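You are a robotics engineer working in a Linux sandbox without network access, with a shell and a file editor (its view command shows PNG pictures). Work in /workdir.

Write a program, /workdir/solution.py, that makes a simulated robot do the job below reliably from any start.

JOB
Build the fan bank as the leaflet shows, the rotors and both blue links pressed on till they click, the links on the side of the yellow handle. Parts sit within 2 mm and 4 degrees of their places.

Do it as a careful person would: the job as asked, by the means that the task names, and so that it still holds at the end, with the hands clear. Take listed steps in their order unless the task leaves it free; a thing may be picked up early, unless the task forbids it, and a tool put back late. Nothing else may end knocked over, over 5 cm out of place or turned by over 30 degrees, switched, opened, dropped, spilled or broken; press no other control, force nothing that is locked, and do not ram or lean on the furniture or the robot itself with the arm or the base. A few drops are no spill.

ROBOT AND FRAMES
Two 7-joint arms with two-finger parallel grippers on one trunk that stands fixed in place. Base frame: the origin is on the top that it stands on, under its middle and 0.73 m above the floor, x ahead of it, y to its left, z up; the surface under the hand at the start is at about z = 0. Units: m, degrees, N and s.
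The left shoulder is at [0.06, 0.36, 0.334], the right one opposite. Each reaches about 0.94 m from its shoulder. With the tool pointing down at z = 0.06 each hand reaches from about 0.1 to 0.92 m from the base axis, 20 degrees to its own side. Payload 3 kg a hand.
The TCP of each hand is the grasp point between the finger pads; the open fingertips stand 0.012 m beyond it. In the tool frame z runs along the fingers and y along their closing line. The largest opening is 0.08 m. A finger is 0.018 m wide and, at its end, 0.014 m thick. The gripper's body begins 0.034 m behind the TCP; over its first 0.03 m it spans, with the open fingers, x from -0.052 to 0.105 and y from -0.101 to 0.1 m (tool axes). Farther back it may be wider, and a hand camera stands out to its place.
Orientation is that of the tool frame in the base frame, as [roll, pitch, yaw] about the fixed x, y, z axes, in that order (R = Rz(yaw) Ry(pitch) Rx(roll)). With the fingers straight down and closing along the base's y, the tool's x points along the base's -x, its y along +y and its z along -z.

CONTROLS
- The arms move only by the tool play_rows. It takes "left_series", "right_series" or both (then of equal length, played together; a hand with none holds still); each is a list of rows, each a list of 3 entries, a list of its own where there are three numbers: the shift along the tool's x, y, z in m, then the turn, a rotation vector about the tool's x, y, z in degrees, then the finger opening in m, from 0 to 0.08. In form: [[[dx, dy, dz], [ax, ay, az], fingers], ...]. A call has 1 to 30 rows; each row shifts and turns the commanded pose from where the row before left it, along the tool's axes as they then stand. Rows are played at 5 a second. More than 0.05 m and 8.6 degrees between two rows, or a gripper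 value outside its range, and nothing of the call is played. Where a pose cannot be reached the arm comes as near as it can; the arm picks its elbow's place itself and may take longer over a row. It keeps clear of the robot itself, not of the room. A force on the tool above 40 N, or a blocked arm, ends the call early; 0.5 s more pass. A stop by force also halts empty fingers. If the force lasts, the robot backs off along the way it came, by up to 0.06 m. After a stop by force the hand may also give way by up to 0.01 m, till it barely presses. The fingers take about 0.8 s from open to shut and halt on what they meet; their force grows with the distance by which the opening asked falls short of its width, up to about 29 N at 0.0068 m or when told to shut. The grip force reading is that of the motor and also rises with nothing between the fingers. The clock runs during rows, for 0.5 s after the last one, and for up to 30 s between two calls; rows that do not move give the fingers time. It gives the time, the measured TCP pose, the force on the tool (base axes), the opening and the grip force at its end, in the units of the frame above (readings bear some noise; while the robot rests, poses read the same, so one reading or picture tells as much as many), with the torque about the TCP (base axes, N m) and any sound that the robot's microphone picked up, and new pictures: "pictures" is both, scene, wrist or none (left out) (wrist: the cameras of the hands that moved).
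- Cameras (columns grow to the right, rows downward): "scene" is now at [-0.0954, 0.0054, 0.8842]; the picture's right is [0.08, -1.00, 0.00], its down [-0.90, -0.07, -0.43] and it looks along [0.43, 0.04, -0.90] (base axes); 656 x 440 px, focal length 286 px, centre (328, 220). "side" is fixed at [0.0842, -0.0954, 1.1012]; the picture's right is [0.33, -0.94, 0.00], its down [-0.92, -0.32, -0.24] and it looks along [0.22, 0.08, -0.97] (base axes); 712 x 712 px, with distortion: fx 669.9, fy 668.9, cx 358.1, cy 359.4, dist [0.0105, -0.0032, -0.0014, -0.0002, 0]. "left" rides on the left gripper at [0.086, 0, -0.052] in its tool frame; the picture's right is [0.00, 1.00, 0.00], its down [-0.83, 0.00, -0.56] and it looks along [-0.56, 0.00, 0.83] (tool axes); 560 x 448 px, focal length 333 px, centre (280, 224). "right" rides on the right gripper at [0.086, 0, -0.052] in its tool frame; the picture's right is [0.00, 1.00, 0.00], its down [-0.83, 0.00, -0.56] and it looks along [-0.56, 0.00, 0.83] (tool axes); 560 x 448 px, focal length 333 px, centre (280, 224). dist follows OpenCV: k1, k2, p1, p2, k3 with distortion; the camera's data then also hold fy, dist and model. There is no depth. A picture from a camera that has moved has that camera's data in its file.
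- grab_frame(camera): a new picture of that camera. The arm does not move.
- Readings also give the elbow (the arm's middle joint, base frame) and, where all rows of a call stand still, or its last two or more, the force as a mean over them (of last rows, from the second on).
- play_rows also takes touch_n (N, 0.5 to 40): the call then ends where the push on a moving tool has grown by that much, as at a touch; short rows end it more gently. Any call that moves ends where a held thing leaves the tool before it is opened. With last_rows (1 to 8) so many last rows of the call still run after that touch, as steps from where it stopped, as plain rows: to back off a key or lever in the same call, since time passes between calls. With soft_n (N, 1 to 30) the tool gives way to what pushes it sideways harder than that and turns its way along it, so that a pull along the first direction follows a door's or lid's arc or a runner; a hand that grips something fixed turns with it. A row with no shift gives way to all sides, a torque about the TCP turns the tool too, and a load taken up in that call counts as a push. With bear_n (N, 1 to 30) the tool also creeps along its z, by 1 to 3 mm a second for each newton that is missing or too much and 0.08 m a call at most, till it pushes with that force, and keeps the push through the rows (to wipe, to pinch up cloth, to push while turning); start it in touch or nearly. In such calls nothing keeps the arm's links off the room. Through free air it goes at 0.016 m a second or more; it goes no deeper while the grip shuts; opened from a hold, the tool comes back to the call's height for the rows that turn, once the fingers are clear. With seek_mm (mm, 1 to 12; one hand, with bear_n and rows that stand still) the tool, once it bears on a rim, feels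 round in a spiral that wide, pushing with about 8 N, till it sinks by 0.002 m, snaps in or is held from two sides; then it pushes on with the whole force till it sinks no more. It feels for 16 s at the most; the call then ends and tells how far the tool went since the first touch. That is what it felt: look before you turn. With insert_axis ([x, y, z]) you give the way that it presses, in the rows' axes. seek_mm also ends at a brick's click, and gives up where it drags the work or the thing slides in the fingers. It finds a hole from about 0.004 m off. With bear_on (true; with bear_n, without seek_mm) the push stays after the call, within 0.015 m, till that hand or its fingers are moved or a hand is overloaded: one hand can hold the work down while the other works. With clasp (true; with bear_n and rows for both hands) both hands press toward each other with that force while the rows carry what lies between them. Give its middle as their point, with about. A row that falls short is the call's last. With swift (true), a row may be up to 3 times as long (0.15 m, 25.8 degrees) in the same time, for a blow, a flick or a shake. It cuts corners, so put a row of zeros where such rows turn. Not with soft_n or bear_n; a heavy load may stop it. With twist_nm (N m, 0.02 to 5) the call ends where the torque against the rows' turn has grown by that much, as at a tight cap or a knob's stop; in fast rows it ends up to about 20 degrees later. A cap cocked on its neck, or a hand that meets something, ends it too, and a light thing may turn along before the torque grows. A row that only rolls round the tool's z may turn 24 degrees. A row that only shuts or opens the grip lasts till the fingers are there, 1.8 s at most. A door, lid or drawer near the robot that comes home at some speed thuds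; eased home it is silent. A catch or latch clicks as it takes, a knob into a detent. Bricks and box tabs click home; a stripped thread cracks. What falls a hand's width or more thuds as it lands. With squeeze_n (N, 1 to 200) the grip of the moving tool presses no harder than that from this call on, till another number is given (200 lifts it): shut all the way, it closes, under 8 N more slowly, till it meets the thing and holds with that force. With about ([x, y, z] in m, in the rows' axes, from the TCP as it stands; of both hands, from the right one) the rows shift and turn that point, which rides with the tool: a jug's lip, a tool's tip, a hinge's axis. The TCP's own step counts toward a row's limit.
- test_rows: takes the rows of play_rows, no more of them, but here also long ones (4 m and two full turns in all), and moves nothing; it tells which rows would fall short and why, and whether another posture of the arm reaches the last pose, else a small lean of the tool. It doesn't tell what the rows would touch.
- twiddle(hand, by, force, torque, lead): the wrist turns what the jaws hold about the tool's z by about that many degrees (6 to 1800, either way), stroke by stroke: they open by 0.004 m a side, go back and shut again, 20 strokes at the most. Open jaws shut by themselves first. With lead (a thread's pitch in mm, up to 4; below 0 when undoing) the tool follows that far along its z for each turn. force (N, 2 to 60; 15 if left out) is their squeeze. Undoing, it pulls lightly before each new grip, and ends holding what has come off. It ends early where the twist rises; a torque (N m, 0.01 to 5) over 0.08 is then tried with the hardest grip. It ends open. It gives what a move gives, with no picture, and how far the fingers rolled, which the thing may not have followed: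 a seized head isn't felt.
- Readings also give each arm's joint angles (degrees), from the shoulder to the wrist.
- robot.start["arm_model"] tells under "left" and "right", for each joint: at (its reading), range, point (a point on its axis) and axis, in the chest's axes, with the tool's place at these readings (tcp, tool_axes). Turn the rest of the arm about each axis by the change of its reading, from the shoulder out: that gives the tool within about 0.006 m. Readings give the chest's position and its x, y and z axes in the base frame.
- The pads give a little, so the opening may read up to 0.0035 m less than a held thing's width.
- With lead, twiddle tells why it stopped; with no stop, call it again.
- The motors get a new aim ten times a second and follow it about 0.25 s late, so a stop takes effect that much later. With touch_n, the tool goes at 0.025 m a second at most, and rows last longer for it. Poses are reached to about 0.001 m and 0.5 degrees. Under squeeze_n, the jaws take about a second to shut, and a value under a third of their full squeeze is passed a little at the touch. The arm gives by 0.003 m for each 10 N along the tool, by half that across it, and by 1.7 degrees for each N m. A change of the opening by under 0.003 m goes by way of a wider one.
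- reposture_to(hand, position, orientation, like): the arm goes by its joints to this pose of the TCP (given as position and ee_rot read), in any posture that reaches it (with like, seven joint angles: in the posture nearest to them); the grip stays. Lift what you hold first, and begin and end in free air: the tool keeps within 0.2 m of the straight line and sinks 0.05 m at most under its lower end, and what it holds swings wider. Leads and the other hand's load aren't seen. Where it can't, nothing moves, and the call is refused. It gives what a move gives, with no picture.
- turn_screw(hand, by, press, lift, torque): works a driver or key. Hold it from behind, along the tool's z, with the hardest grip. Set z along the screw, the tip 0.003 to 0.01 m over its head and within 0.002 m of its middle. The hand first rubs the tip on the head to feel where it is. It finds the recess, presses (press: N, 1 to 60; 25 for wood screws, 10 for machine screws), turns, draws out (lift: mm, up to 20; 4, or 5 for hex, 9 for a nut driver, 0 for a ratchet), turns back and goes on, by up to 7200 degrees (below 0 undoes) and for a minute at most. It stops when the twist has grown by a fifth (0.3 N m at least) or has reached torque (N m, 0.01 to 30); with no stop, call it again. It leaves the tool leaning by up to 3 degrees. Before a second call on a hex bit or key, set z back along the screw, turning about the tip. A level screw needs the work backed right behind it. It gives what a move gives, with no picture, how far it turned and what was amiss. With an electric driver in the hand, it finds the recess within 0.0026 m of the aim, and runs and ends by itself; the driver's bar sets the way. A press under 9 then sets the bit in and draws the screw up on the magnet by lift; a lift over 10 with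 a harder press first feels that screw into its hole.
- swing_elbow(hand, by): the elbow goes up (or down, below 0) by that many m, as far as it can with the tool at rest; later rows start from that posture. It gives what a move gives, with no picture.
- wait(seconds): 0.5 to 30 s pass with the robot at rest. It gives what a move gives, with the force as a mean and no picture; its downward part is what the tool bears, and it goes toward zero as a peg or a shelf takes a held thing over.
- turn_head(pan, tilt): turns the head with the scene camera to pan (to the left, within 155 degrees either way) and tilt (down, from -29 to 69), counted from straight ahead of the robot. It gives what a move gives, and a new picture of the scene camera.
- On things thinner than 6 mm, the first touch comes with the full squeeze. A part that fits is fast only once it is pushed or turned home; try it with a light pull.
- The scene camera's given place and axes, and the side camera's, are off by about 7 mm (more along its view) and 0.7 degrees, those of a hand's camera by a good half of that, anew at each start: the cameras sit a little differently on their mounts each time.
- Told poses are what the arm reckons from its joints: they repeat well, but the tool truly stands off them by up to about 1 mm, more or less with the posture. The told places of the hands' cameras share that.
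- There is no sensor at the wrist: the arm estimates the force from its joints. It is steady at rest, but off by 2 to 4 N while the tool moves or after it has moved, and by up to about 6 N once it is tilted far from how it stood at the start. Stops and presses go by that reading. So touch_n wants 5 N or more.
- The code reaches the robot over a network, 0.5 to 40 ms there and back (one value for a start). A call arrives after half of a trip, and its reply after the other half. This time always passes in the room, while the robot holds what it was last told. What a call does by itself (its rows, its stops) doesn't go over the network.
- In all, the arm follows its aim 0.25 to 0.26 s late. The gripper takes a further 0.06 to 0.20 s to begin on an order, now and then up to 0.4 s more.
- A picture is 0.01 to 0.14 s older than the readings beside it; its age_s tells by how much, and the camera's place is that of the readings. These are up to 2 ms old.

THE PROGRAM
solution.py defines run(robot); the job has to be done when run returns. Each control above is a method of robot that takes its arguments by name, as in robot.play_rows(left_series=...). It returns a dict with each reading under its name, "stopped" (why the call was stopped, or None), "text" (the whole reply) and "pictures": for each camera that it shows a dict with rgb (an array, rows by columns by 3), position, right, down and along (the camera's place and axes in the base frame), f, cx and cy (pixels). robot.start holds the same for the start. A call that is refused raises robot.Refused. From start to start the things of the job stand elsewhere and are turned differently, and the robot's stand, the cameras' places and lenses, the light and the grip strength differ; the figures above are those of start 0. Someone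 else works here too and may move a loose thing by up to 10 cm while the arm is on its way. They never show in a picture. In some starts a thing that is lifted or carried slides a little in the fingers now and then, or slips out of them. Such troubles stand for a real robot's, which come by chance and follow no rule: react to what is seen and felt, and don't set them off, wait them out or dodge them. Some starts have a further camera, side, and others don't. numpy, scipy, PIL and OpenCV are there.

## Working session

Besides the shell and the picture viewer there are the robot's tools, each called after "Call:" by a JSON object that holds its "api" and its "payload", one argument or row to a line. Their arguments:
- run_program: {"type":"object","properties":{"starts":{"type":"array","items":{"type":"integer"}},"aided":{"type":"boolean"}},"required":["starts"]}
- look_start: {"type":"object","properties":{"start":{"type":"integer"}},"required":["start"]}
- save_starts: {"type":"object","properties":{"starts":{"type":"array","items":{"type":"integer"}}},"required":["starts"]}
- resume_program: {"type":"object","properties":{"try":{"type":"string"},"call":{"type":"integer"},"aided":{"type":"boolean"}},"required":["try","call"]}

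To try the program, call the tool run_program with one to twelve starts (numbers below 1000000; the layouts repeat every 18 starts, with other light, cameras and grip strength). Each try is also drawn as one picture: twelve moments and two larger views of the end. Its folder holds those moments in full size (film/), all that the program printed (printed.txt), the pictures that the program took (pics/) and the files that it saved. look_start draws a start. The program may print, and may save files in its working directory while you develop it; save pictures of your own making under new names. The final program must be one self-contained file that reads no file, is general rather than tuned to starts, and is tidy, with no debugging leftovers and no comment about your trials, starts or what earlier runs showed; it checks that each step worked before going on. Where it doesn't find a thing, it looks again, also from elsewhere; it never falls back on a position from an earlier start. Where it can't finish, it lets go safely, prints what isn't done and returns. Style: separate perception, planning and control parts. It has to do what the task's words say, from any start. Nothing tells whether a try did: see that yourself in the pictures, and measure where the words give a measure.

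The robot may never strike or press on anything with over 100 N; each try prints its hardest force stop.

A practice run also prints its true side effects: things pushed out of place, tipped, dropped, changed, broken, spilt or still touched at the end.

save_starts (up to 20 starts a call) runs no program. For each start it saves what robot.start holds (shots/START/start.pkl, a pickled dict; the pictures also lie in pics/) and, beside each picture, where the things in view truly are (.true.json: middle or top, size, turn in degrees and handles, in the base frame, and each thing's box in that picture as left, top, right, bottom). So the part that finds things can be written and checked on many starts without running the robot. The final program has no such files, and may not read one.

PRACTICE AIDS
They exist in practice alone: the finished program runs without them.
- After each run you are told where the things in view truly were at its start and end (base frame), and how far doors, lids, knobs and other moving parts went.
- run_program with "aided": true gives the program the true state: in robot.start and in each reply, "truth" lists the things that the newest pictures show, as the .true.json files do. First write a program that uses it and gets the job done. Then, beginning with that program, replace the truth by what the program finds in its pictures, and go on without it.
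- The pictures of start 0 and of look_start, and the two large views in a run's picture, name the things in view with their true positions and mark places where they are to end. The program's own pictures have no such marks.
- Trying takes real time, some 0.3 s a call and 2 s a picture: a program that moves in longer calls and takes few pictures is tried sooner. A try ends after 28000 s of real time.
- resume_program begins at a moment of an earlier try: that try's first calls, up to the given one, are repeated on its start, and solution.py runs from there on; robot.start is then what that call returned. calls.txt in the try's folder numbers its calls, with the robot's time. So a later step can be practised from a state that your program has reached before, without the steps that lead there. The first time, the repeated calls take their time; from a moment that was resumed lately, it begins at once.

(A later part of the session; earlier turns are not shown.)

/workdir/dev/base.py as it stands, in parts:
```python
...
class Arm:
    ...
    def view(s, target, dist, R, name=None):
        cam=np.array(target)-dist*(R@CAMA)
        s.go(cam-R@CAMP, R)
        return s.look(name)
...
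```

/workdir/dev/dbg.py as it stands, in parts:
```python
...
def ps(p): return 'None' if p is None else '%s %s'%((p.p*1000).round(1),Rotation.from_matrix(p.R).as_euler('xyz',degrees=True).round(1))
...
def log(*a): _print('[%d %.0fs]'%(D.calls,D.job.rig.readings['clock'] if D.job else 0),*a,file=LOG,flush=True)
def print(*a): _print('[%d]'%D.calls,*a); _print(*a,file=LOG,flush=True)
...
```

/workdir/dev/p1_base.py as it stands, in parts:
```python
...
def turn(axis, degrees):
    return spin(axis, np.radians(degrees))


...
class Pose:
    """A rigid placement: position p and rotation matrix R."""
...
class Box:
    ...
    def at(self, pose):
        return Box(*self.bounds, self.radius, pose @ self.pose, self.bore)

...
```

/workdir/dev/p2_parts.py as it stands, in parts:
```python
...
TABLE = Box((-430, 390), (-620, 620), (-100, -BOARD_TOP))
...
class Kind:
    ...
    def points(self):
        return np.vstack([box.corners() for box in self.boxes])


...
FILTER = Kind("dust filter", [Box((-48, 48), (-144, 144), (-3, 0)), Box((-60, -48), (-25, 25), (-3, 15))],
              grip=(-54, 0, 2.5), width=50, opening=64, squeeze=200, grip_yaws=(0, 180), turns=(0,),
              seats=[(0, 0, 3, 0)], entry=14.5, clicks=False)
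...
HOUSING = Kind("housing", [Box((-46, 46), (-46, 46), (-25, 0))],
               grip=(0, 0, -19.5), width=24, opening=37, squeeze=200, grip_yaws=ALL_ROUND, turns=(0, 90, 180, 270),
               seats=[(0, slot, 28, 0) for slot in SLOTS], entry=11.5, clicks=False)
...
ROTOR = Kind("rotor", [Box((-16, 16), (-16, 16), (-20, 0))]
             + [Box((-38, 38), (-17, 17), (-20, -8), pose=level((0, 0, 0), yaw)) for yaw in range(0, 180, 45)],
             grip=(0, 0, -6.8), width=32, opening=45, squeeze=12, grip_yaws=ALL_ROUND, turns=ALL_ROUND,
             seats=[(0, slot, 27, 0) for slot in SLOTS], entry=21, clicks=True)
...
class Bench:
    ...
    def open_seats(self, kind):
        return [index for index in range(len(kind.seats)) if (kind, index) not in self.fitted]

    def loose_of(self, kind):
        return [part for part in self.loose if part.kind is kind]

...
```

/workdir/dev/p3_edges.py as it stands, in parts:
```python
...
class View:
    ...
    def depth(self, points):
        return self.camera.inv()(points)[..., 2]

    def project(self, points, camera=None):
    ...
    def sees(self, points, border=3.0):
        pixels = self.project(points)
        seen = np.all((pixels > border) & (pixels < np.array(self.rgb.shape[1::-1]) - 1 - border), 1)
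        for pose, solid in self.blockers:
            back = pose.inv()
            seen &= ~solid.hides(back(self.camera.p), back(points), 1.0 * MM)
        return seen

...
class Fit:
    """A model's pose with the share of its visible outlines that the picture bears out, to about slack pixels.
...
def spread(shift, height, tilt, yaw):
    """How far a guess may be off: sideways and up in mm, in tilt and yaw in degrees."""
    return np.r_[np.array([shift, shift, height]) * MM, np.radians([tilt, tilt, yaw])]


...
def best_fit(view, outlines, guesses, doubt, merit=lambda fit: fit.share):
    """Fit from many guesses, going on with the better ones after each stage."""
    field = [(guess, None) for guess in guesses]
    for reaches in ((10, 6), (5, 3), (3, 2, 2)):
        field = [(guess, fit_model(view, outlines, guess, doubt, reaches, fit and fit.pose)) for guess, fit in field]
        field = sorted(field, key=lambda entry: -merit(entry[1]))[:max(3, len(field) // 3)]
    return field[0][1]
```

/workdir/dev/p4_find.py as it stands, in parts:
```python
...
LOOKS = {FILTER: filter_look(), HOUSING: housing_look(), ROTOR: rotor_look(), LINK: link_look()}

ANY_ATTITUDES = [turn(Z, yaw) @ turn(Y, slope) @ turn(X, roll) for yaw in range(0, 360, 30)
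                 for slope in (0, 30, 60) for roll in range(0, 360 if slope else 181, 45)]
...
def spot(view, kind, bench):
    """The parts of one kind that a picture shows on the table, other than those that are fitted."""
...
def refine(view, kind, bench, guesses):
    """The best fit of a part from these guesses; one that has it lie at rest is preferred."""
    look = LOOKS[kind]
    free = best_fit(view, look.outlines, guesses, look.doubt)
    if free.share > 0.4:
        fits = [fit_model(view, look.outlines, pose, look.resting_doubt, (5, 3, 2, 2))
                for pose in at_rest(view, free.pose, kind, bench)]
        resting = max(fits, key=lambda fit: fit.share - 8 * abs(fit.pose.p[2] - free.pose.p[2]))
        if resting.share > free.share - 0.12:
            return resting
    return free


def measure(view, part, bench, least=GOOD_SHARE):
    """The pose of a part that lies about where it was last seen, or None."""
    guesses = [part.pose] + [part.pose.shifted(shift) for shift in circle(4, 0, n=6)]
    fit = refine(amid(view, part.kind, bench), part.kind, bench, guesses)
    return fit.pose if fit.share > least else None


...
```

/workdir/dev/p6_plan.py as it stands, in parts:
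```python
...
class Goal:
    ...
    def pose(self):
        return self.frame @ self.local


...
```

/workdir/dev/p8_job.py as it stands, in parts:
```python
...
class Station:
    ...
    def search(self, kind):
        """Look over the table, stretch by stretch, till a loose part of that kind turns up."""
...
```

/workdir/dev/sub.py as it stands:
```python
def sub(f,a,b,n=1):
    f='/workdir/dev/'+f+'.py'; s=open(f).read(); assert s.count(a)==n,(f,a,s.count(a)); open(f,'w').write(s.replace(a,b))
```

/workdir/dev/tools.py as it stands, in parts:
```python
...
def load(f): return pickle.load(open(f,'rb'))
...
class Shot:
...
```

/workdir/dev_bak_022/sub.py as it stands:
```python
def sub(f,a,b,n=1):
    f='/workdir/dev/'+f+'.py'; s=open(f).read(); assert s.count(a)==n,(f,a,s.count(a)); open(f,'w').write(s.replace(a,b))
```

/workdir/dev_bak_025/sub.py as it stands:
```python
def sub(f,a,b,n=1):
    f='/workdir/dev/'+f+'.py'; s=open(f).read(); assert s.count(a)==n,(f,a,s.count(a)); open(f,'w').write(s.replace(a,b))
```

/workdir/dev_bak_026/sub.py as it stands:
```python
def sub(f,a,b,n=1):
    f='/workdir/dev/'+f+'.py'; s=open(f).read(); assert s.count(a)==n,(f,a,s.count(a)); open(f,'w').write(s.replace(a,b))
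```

View /workdir/v/a.png

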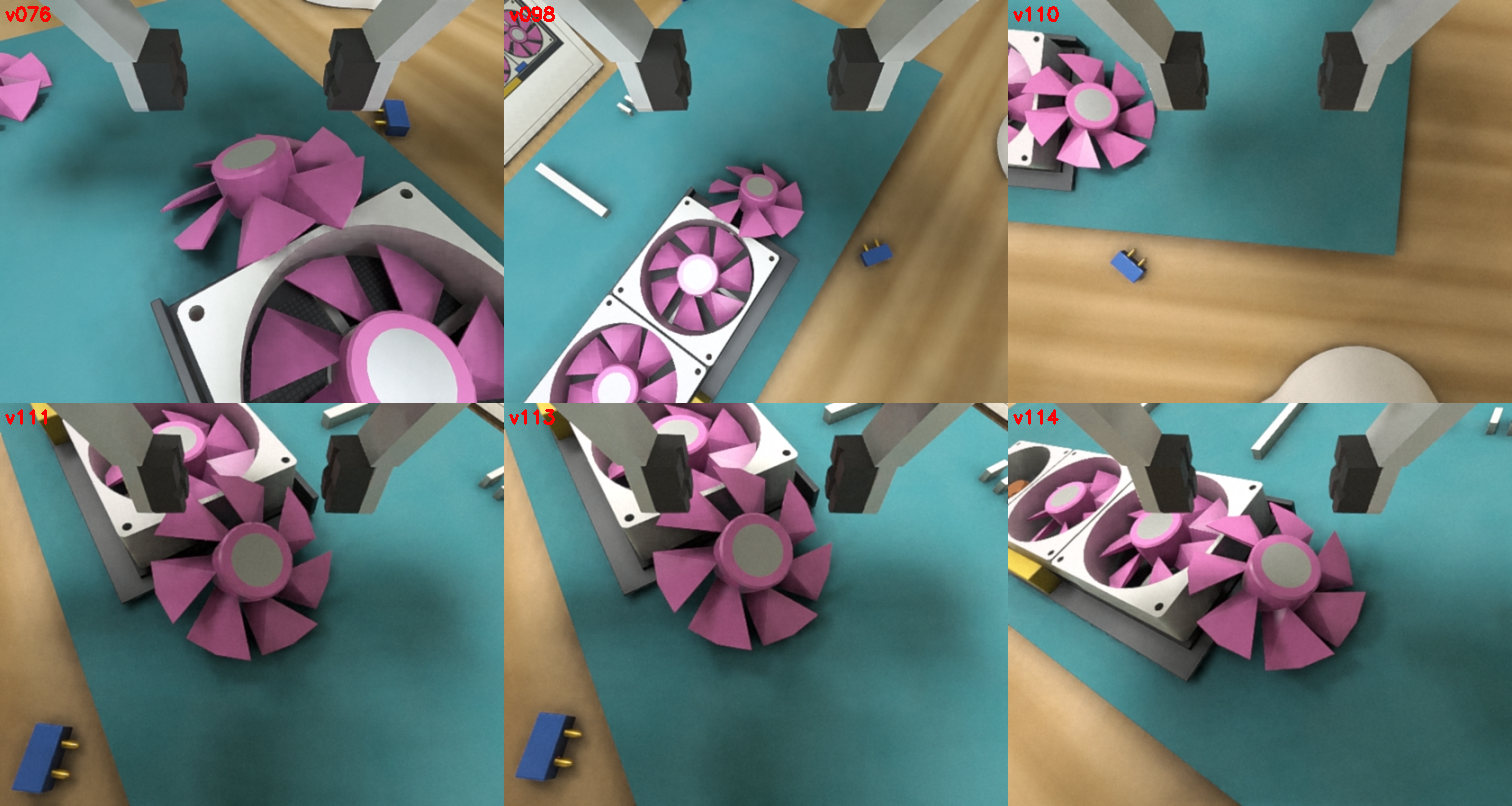

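View /workdir/v/b.png

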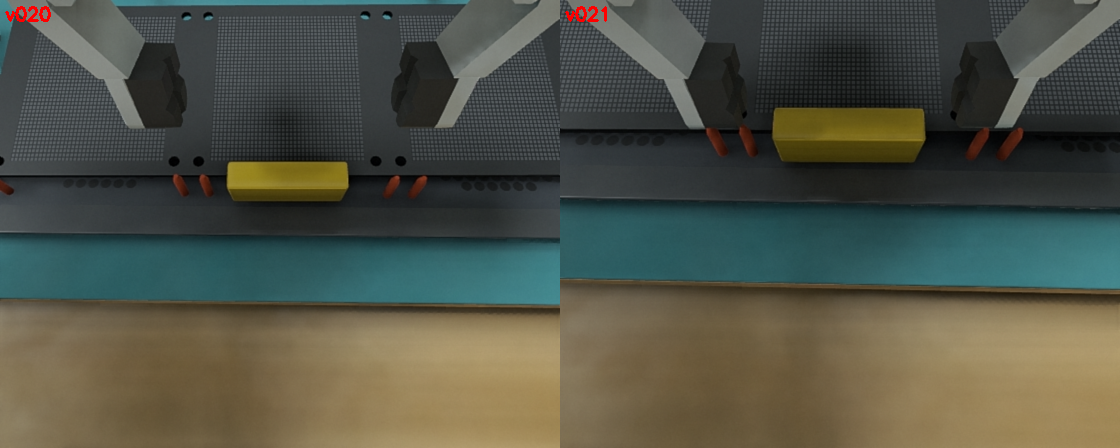

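```bash
cd /workdir && cat dev/env.py; cat > dev/t_tilt.py <<'E'
exec(open('/workdir/dev/env.py').read())
f='/tmp/tilted.pkl'
NAMES={'pink rotor':ROTOR,'fan housing':HOUSING,'dust filter':FILTER}
def cases():
    if os.path.exists(f): return load(f)
    C=[]
    for p in sorted(glob.glob('/workdir/runs/0[12]*/v*.pkl')):
        d=load(p); run=p.split('/')[3]; n=int(p[-7:-4])
        if 'carrier' not in d or d['load'] or not d.get('truth') or n<13: continue
        for t in d['truth']:
            k=NAMES.get(t['name'])
            if k and t.get('tilt',0)>(7 if k is ROTOR else 16):
                sh=Shot(run,n)
                if sh.view.sees(np.array([t['centre']])+0.01*Z,border=35)[0]: C.append((run,n,t))
    pickle.dump(C,open(f,'wb')); return C
if __name__=='__main__':
    C=cases(); ok=0; tot=0
    for i,(run,n,t) in enumerate(C):
        if i%int(sys.argv[2])!=int(sys.argv[1]): continue
        k=NAMES[t['name']]; sh=Shot(run,n); c=np.array(t['centre']); t0=time.time()
        mid=k.points().min(0)/2+k.points().max(0)/2
        P=spot(sh.view,k,sh.bench); dt=time.time()-t0
        p=min(P,key=lambda p:np.linalg.norm(p.pose(mid)-c),default=None)
        e=np.linalg.norm(p.pose(mid)-c)*1000 if p else 999
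        px=LOOKS[k].finder(sh.view,TABLE.at(sh.bench.board)); fd=min([np.linalg.norm(q-sh.view.project(c+0.009*Z)) for q in px],default=999)*sh.view.depth(c)/333*1000
        good=e<7 and abs(p.pose.tilt-t['tilt'])<8; ok+=good; tot+=1
        print(run,n,k.name,'t%d dist %.2f finder %.0f'%(t['tilt'],sh.view.depth(c),fd),'OK ' if good else 'BAD','e %.1f'%e,p and 't%d share %.2f'%(p.pose.tilt,Fit(sh.view,LOOKS[k].outlines,p.pose).share),'%.1fs'%dt,flush=True)
    print(ok,tot)
E
python -c "
exec(open('/workdir/dev/t_tilt.py').read().split('if __name__')[0]); print(len(cases()))"; (python dev/t_tilt.py 0 2 > /tmp/a0.txt & python dev/t_tilt.py 1 2 > /tmp/a1.txt; wait); sort -k1,1 -k2,2n /tmp/a0.txt /tmp/a1.txt
```

```text
for f in ('p1_base','p2_parts','p3_edges','p4_find','p5_arm','p6_plan','tools'): exec(open(f'/workdir/dev/{f}.py').read())
72
019_start305 57 rotor t8 dist 0.27 finder 1 OK  e 5.3 t0 share 0.90 0.2s
019_start305 58 rotor t8 dist 0.14 finder 2 OK  e 0.9 t7 share 0.86 0.2s
019_start305 59 rotor t8 dist 0.15 finder 2 OK  e 0.6 t7 share 0.89 0.2s
019_start305 60 rotor t8 dist 0.12 finder 1 OK  e 1.4 t7 share 0.85 0.2s
019_start308 55 rotor t21 dist 0.27 finder 4 BAD e 12.3 t0 share 0.62 0.2s
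019_start308 56 rotor t21 dist 0.14 finder 3 OK  e 1.6 t15 share 0.79 0.2s
019_start308 57 rotor t21 dist 0.14 finder 4 OK  e 2.3 t19 share 0.78 0.2s
019_start308 58 rotor t21 dist 0.12 finder 2 BAD e 999.0 None 0.2s
027_start618 61 rotor t29 dist 0.26 finder 3 BAD e 202.3 t0 share 0.84 0.2s
027_start618 64 rotor t24 dist 0.26 finder 3 BAD e 999.0 None 0.4s
027_start618 64 rotor t29 dist 0.26 finder 4 BAD e 999.0 None 0.4s
027_start618 68 rotor t26 dist 0.27 finder 4 BAD e 87.1 t0 share 0.93 0.4s
027_start618 69 rotor t26 dist 0.18 finder 24 BAD e 86.2 t0 share 0.88 0.3s
027_start618 71 rotor t26 dist 0.18 finder 23 BAD e 86.2 t0 share 0.89 0.3s
027_start618 72 rotor t26 dist 0.27 finder 5 BAD e 8.6 t0 share 0.82 0.3s
027_start618 73 rotor t26 dist 0.13 finder 112 BAD e 999.0 None 0.1s
027_start618 74 rotor t26 dist 0.26 finder 2 BAD e 999.0 None 0.3s
027_start618 75 rotor t26 dist 0.27 finder 4 BAD e 4.6 t0 share 0.83 0.4s
027_start618 76 rotor t26 dist 0.13 finder 113 BAD e 999.0 None 0.1s
027_start618 77 rotor t26 dist 0.14 finder 2 BAD e 999.0 None 0.3s
027_start618 78 rotor t26 dist 0.13 finder 2 BAD e 999.0 None 0.4s
027_start618 79 rotor t14 dist 0.25 finder 2 BAD e 6.5 t5 share 0.79 0.2s
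027_start618 80 rotor t14 dist 0.12 finder 3 OK  e 0.7 t13 share 0.85 0.3s
027_start618 81 rotor t14 dist 0.13 finder 2 OK  e 0.6 t13 share 0.88 0.2s
027_start618 82 rotor t14 dist 0.12 finder 3 OK  e 0.8 t13 share 0.85 0.2s
027_start618 90 rotor t13 dist 0.25 finder 2 BAD e 6.6 t0 share 0.77 0.3s
027_start618 91 rotor t13 dist 0.12 finder 3 BAD e 999.0 None 0.4s
027_start618 92 rotor t13 dist 0.13 finder 2 OK  e 0.6 t12 share 0.85 0.6s
027_start618 93 rotor t13 dist 0.12 finder 2 OK  e 0.6 t12 share 0.85 0.4s
027_start619 75 rotor t14 dist 0.25 finder 3 BAD e 2.9 t0 share 0.76 0.3s
027_start619 76 rotor t14 dist 0.12 finder 3 OK  e 1.3 t11 share 0.80 0.6s
027_start619 77 rotor t14 dist 0.12 finder 4 BAD e 255.9 t0 share 0.80 0.6s
027_start619 78 rotor t14 dist 0.12 finder 4 BAD e 256.1 t0 share 0.78 0.6s
027_start619 79 rotor t14 dist 0.26 finder 3 BAD e 7.8 t0 share 0.70 0.2s
027_start619 80 rotor t14 dist 0.12 finder 3 OK  e 1.4 t12 share 0.82 0.5s
027_start619 81 rotor t14 dist 0.25 finder 2 BAD e 8.4 t0 share 0.78 0.3s
027_start619 82 rotor t14 dist 0.12 finder 4 OK  e 1.0 t13 share 0.82 0.6s
027_start619 83 rotor t14 dist 0.25 finder 3 BAD e 7.5 t0 share 0.62 0.2s
027_start619 84 rotor t14 dist 0.12 finder 3 OK  e 1.0 t13 share 0.83 0.4s
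027_start619 85 rotor t14 dist 0.13 finder 3 OK  e 1.0 t13 share 0.82 0.6s
027_start619 86 rotor t14 dist 0.13 finder 3 OK  e 0.9 t13 share 0.81 0.6s
027_start619 87 rotor t14 dist 0.25 finder 4 BAD e 7.9 t0 share 0.69 0.2s
027_start619 88 rotor t14 dist 0.12 finder 4 OK  e 1.3 t13 share 0.81 0.5s
027_start619 89 rotor t14 dist 0.13 finder 3 OK  e 1.2 t12 share 0.83 0.6s
027_start619 90 rotor t14 dist 0.12 finder 4 OK  e 1.2 t12 share 0.82 0.5s
027_start620 64 rotor t27 dist 0.26 finder 3 BAD e 171.0 t0 share 0.92 0.2s
027_start620 66 rotor t27 dist 0.22 finder 4 BAD e 106.3 t0 share 0.94 0.3s
027_start620 69 rotor t27 dist 0.23 finder 4 BAD e 15.4 t0 share 0.63 0.3s
027_start620 75 rotor t27 dist 0.17 finder 24 BAD e 81.1 t0 share 0.87 0.3s
027_start620 76 rotor t27 dist 0.12 finder 106 BAD e 999.0 None 0.1s
027_start620 77 rotor t27 dist 0.26 finder 3 BAD e 192.7 t0 share 0.93 0.2s
027_start620 80 rotor t27 dist 0.26 finder 1 BAD e 109.2 t0 share 0.92 0.3s
027_start620 83 rotor t13 dist 0.24 finder 2 BAD e 3.6 t0 share 0.84 0.3s
027_start620 84 rotor t13 dist 0.11 finder 4 BAD e 999.0 None 0.5s
027_start620 85 rotor t13 dist 0.12 finder 4 OK  e 0.5 t11 share 0.84 0.5s
027_start620 86 rotor t13 dist 0.12 finder 4 BAD e 999.0 None 0.5s
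027_start620 87 rotor t12 dist 0.24 finder 2 BAD e 4.3 t0 share 0.83 0.2s
027_start620 87 rotor t27 dist 0.28 finder 38 BAD e 151.7 t0 share 0.83 0.2s
027_start620 88 rotor t12 dist 0.11 finder 3 BAD e 999.0 None 0.5s
027_start620 89 rotor t12 dist 0.12 finder 3 BAD e 999.0 None 0.5s
027_start620 90 rotor t12 dist 0.12 finder 4 BAD e 999.0 None 0.5s
027_start620 96 rotor t27 dist 0.30 finder 5 BAD e 8.0 t0 share 0.69 0.3s
027_start620 97 rotor t27 dist 0.13 finder 2 BAD e 999.0 None 0.3s
027_start620 98 rotor t27 dist 0.26 finder 3 BAD e 999.0 None 0.2s
027_start620 101 rotor t27 dist 0.32 finder 38 BAD e 999.0 None 0.2s
027_start620 110 rotor t27 dist 0.21 finder 4 BAD e 16.5 t0 share 0.55 0.3s
027_start620 111 rotor t27 dist 0.13 finder 6 BAD e 999.0 None 0.3s
027_start620 112 rotor t27 dist 0.26 finder 5 BAD e 11.4 t0 share 0.70 0.3s
027_start620 113 rotor t27 dist 0.13 finder 6 BAD e 999.0 None 0.4s
027_start620 114 rotor t27 dist 0.14 finder 3 OK  e 3.3 t22 share 0.70 0.5s
027_start620 115 rotor t27 dist 0.14 finder 3 BAD e 999.0 None 0.4s
027_start620 116 rotor t27 dist 0.13 finder 2 BAD e 999.0 None 0.4s
14 36
8 36
```

```bash
cd /workdir && grep -h TRUTH runs/027_*/log.txt | grep -o "('housing[^)]*)" | awk -F, '{print $5}' | sort | uniq -c | sort -k2n | tr '\n' ' '; python - <<'E'
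exec(open('/workdir/dev/sub.py').read())
sub('p4_find','''    """The best fit of a part from these guesses; one that has it lie at rest is preferred."""
    look = LOOKS[kind]
    free = best_fit(view, look.outlines, guesses, look.doubt)
    if free.share > 0.4:
''','''    """The best fit of a part from these guesses; one that has it lie at rest is preferred to one that has it lean."""
    look = LOOKS[kind]
    free = best_fit(view, look.outlines, guesses, look.doubt)
    if kind is ROTOR and free.share < 0.8:
        leaning = best_fit(view, look.outlines, [Pose(guess.p, R) for guess in guesses for R in LEANING],
                           spread(5, 6, 12, 0.01))
        free = leaning if leaning.share > max(free.share + 0.08, 0.68) else free
    if free.share > 0.4:
''')
sub('p4_find','ANY_ATTITUDES = [','LEANING = [turn(Z, yaw) @ turn(Y, 20) @ turn(Z, -yaw) for yaw in range(0, 360, 60)]\nANY_ATTITUDES = [')
E
(python dev/t_tilt.py 0 2 > /tmp/a0.txt & python dev/t_tilt.py 1 2 > /tmp/a1.txt; wait); sort -k1,1 -k2,2n /tmp/a0.txt /tmp/a1.txt
```

```text
     28  0)       1  6)       3  8)       4  9)       8  11)       4  13)       1  15)       2  16) 019_start305 57 rotor t8 dist 0.27 finder 1 OK  e 5.3 t0 share 0.90 0.2s
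019_start305 58 rotor t8 dist 0.14 finder 2 OK  e 0.9 t7 share 0.86 0.2s
019_start305 59 rotor t8 dist 0.15 finder 2 OK  e 0.6 t7 share 0.89 0.2s
019_start305 60 rotor t8 dist 0.12 finder 1 OK  e 1.4 t7 share 0.85 0.2s
019_start308 55 rotor t21 dist 0.27 finder 4 OK  e 2.2 t18 share 0.92 0.2s
019_start308 56 rotor t21 dist 0.14 finder 3 OK  e 0.8 t19 share 0.90 0.2s
019_start308 57 rotor t21 dist 0.14 finder 4 OK  e 0.4 t20 share 0.89 0.5s
019_start308 58 rotor t21 dist 0.12 finder 2 OK  e 0.9 t21 share 0.82 0.5s
027_start618 61 rotor t29 dist 0.26 finder 3 BAD e 7.8 t27 share 0.89 0.3s
027_start618 64 rotor t24 dist 0.26 finder 3 OK  e 1.5 t23 share 0.93 0.9s
027_start618 64 rotor t29 dist 0.26 finder 4 OK  e 4.4 t28 share 0.92 0.9s
027_start618 68 rotor t26 dist 0.27 finder 4 OK  e 6.0 t25 share 0.90 0.4s
027_start618 69 rotor t26 dist 0.18 finder 24 BAD e 86.2 t0 share 0.88 0.5s
027_start618 71 rotor t26 dist 0.18 finder 23 BAD e 86.2 t0 share 0.89 0.5s
027_start618 72 rotor t26 dist 0.27 finder 5 BAD e 8.6 t0 share 0.82 0.4s
027_start618 73 rotor t26 dist 0.13 finder 112 BAD e 999.0 None 0.1s
027_start618 74 rotor t26 dist 0.26 finder 2 BAD e 9.6 t23 share 0.92 0.6s
027_start618 75 rotor t26 dist 0.27 finder 4 BAD e 4.6 t0 share 0.83 0.6s
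027_start618 76 rotor t26 dist 0.13 finder 113 BAD e 999.0 None 0.1s
027_start618 77 rotor t26 dist 0.14 finder 2 OK  e 2.0 t25 share 0.88 0.6s
027_start618 78 rotor t26 dist 0.13 finder 2 OK  e 2.1 t25 share 0.86 0.8s
027_start618 79 rotor t14 dist 0.25 finder 2 OK  e 1.4 t13 share 0.93 0.4s
027_start618 80 rotor t14 dist 0.12 finder 3 OK  e 0.7 t13 share 0.85 0.5s
027_start618 81 rotor t14 dist 0.13 finder 2 OK  e 0.6 t13 share 0.88 0.2s
027_start618 82 rotor t14 dist 0.12 finder 3 OK  e 0.8 t13 share 0.85 0.2s
027_start618 90 rotor t13 dist 0.25 finder 2 BAD e 6.6 t0 share 0.77 0.6s
027_start618 91 rotor t13 dist 0.12 finder 3 BAD e 999.0 None 1.1s
027_start618 92 rotor t13 dist 0.13 finder 2 OK  e 0.6 t12 share 0.85 1.4s
027_start618 93 rotor t13 dist 0.12 finder 2 OK  e 0.6 t12 share 0.85 1.0s
027_start619 75 rotor t14 dist 0.25 finder 3 BAD e 2.9 t0 share 0.76 0.5s
027_start619 76 rotor t14 dist 0.12 finder 3 OK  e 1.3 t11 share 0.80 1.7s
027_start619 77 rotor t14 dist 0.12 finder 4 OK  e 2.0 t13 share 0.86 1.6s
027_start619 78 rotor t14 dist 0.12 finder 4 OK  e 1.2 t13 share 0.82 1.5s
027_start619 79 rotor t14 dist 0.26 finder 3 OK  e 1.5 t15 share 0.94 0.5s
027_start619 80 rotor t14 dist 0.12 finder 3 OK  e 1.4 t12 share 0.82 0.9s
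027_start619 81 rotor t14 dist 0.25 finder 2 BAD e 8.4 t0 share 0.78 0.3s
027_start619 82 rotor t14 dist 0.12 finder 4 OK  e 1.0 t13 share 0.82 1.0s
027_start619 83 rotor t14 dist 0.25 finder 3 OK  e 2.3 t14 share 0.94 0.3s
027_start619 84 rotor t14 dist 0.12 finder 3 OK  e 1.0 t13 share 0.83 0.7s
027_start619 85 rotor t14 dist 0.13 finder 3 OK  e 1.0 t13 share 0.82 1.1s
027_start619 86 rotor t14 dist 0.13 finder 3 OK  e 0.9 t13 share 0.81 1.1s
027_start619 87 rotor t14 dist 0.25 finder 4 OK  e 1.5 t14 share 0.95 0.5s
027_start619 88 rotor t14 dist 0.12 finder 4 OK  e 1.3 t13 share 0.81 0.9s
027_start619 89 rotor t14 dist 0.13 finder 3 OK  e 1.2 t12 share 0.83 1.0s
027_start619 90 rotor t14 dist 0.12 finder 4 OK  e 1.2 t12 share 0.82 0.9s
027_start620 64 rotor t27 dist 0.26 finder 3 BAD e 8.1 t24 share 0.91 0.5s
027_start620 66 rotor t27 dist 0.22 finder 4 OK  e 4.3 t26 share 0.92 0.7s
027_start620 69 rotor t27 dist 0.23 finder 4 OK  e 4.2 t25 share 0.91 0.3s
027_start620 75 rotor t27 dist 0.17 finder 24 BAD e 81.1 t0 share 0.87 0.5s
027_start620 76 rotor t27 dist 0.12 finder 106 BAD e 999.0 None 0.1s
027_start620 77 rotor t27 dist 0.26 finder 3 BAD e 9.0 t24 share 0.91 0.2s
027_start620 80 rotor t27 dist 0.26 finder 1 BAD e 12.5 t25 share 0.84 0.6s
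027_start620 83 rotor t13 dist 0.24 finder 2 BAD e 3.6 t0 share 0.84 0.4s
027_start620 84 rotor t13 dist 0.11 finder 4 OK  e 0.5 t12 share 0.84 1.2s
027_start620 85 rotor t13 dist 0.12 finder 4 OK  e 0.5 t11 share 0.84 1.2s
027_start620 86 rotor t13 dist 0.12 finder 4 OK  e 0.6 t12 share 0.87 1.4s
027_start620 87 rotor t12 dist 0.24 finder 2 BAD e 4.3 t0 share 0.83 0.3s
027_start620 87 rotor t27 dist 0.28 finder 38 BAD e 151.7 t0 share 0.83 0.4s
027_start620 88 rotor t12 dist 0.11 finder 3 OK  e 0.9 t12 share 0.84 1.2s
027_start620 89 rotor t12 dist 0.12 finder 3 OK  e 0.4 t12 share 0.87 1.4s
027_start620 90 rotor t12 dist 0.12 finder 4 OK  e 0.8 t12 share 0.87 1.3s
027_start620 96 rotor t27 dist 0.30 finder 5 OK  e 6.0 t26 share 0.93 0.5s
027_start620 97 rotor t27 dist 0.13 finder 2 OK  e 1.7 t26 share 0.87 0.7s
027_start620 98 rotor t27 dist 0.26 finder 3 BAD e 7.6 t24 share 0.90 0.2s
027_start620 101 rotor t27 dist 0.32 finder 38 BAD e 999.0 None 0.5s
027_start620 110 rotor t27 dist 0.21 finder 4 OK  e 3.5 t26 share 0.93 0.8s
027_start620 111 rotor t27 dist 0.13 finder 6 OK  e 0.9 t27 share 0.90 0.8s
027_start620 112 rotor t27 dist 0.26 finder 5 OK  e 4.6 t26 share 0.91 0.6s
027_start620 113 rotor t27 dist 0.13 finder 6 OK  e 0.7 t27 share 0.91 1.0s
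027_start620 114 rotor t27 dist 0.14 finder 3 OK  e 0.9 t27 share 0.90 1.3s
027_start620 115 rotor t27 dist 0.14 finder 3 OK  e 1.1 t27 share 0.89 1.1s
027_start620 116 rotor t27 dist 0.13 finder 2 OK  e 1.0 t27 share 0.90 1.2s
25 36
25 36
```

```bash
cd /workdir && cat > dev/t_rot.py <<'E'
exec(open('/workdir/dev/env.py').read())
import re
if sys.argv[1]=='m':
    for run,n in (('027_start618',73),('027_start619',80),('027_start619',82),('027_start620',76),('027_start620',97),('027_start620',111),('027_start620',113)):
        sh=Shot(run,n); p=min(sh.bench.loose_of(ROTOR),key=lambda p:np.linalg.norm(p.pose.p-sh.tool.p))
        r=measure(sh.view,p,sh.bench); t=min((t for t in sh.d['truth'] if 'rotor' in t['name']),key=lambda t:np.linalg.norm(p.pose.p-t['centre']))
        print(run,n,ps(p.pose),'->',r and (r((0,0,-.01))*1000).round(1),r and round(r.tilt),t['centre'],t['tilt'])
else:
    n_ok=n_fp=n_t=0; errs=[]
    for lg in sorted(glob.glob('/workdir/runs/0%s_*/log.txt'%sys.argv[1])):
        run=lg.split('/')[3]
        for l in open(lg):
            m=re.search(r'v(\d+) (stock|measure rotor|follow rotor)',l)
            if not m: continue
            sh=Shot(run,int(m.group(1)))
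            if not sh.bench.open_seats(ROTOR): continue
            T=[t for t in sh.d['truth'] or [] if 'rotor' in t['name']]
            if m.group(2)=='stock': P=[p.pose for p in spot(sh.view,ROTOR,sh.bench)]
            elif sh.bench.loose_of(ROTOR) and sh.tool.p[2]<0.12:
                p=min(sh.bench.loose_of(ROTOR),key=lambda p:np.linalg.norm(p.pose.p-sh.tool.p))
                if np.linalg.norm((p.pose.p-sh.tool.p)[:2])>0.03: continue
                P=[measure(sh.view,p,sh.bench)]
                if P[0] is None: print(run,m.group(1),'none'); continue
            else: continue
            for p in P:
                t=min(T,key=lambda t:np.linalg.norm(p((0,0,-.01))-t['centre']),default=None); e=np.linalg.norm(p((0,0,-.01))-t['centre'])*1000 if t else 999
                if e>10 or abs(p.tilt-t['tilt'])>6: print(run,m.group(1),m.group(2),ps(p),'e %.1f'%e,t and t['tilt'])
                else: n_ok+=1
    print('ok',n_ok)
E
python dev/t_rot.py m; (python dev/t_rot.py 19 > /tmp/a0.txt & python dev/t_rot.py '2[46]' > /tmp/a1.txt; wait); cat /tmp/a0.txt /tmp/a1.txt
```

```text
027_start618 73 [ 326.3 -294.1   43.6] [ 0.  0. -0.] -> [ 325.9 -292.2   40.5] 26 [0.326, -0.292, 0.042] 26
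027_start619 80 [306.2 -61.8  67. ] [-0. -0.  0.] -> [308.6 -65.8  50.8] 14 [0.309, -0.066, 0.051] 14
027_start619 82 [303.9 -63.1  67. ] [-0. -0.  0.] -> [307.8 -66.9  50.6] 14 [0.309, -0.066, 0.051] 14
027_start620 76 [ 296.5 -143.3   34. ] [ 0.  0. -0.] -> None None [0.298, -0.14, 0.04] 27
027_start620 97 [ 299.3 -142.    42.3] [ 0. -0.  0.] -> [ 297.8 -140.5   38.7] 27 [0.298, -0.14, 0.04] 27
027_start620 111 [ 301.3 -138.    34. ] [ 0. -0. -0.] -> [ 297.7 -140.4   39.1] 28 [0.298, -0.14, 0.04] 27
027_start620 113 [ 300.  -142.2   39. ] [ 0. -0.  0.] -> [ 297.8 -140.2   39.3] 28 [0.298, -0.14, 0.04] 27
019_start300 41 stock [298.8  85.   44.2] [15.2 29.7  6.3] e 208.5 0
019_start300 43 none
019_start300 43 none
019_start305 57 stock [ 427.6 -378.7   34. ] [ 0. -0.  0.] e 5.3 8
019_start306 38 none
019_start307 38 none
019_start309 15 stock [485.7 250.4  34. ] [-0.  0. -0.] e 531.8 0
ok 157
024_start608 38 none
ok 166
```

```bash
cd /workdir && ls dev && cat build.sh && wc -l dev/p*.py
```

```text
attitudes.py
base.py
cals.pkl
d_link.py
d_rest.py
dbg.py
e1.py
e10.py
e2.py
e3.py
e4.py
e5.py
e6.py
e7.py
e8.py
e9.py
env.py
geo.py
kin.py
mont.py
mount0.pkl
p1_base.py
p2_parts.py
p3_edges.py
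p4_find.py
p5_arm.py
p6_plan.py
p7_control.py
p8_job.py
silent.py
skew.py
stress.py
stress2.py
sub.py
t_acc.py
t_att.py
t_balls.py
t_cal.py
t_car.py
t_col.py
t_dim.py
t_dim2.py
t_dim3.py
t_f1.py
t_f2.py
t_far.py
t_gap.py
t_hold.py
t_kin.py
t_lay.py
t_leaf.py
t_link.py
t_m.py
t_mast.py
t_plan.py
t_reg.py
t_rot.py
t_route.py
t_slip.py
t_stand.py
t_tilt.py
t_two.py
t_wedge.py
t_x.py
t_x2.py
tools.py
#!/bin/sh
# build.sh extra-files... : the modules, then the given dev files, into solution.py
cd /workdir/dev
{ for f in p1_base p2_parts p3_edges p4_find p5_arm p6_plan p7_control "$@"; do cat $f.py; printf '\n\n'; done; } | sed -e :a -e '/^\n*$/{$d;N;ba' -e '}' > ../solution.py
python -m py_compile ../solution.py
   220 dev/p1_base.py
   195 dev/p2_parts.py
   265 dev/p3_edges.py
   401 dev/p4_find.py
   117 dev/p5_arm.py
   499 dev/p6_plan.py
   184 dev/p7_control.py
   448 dev/p8_job.py
  2329 total
```

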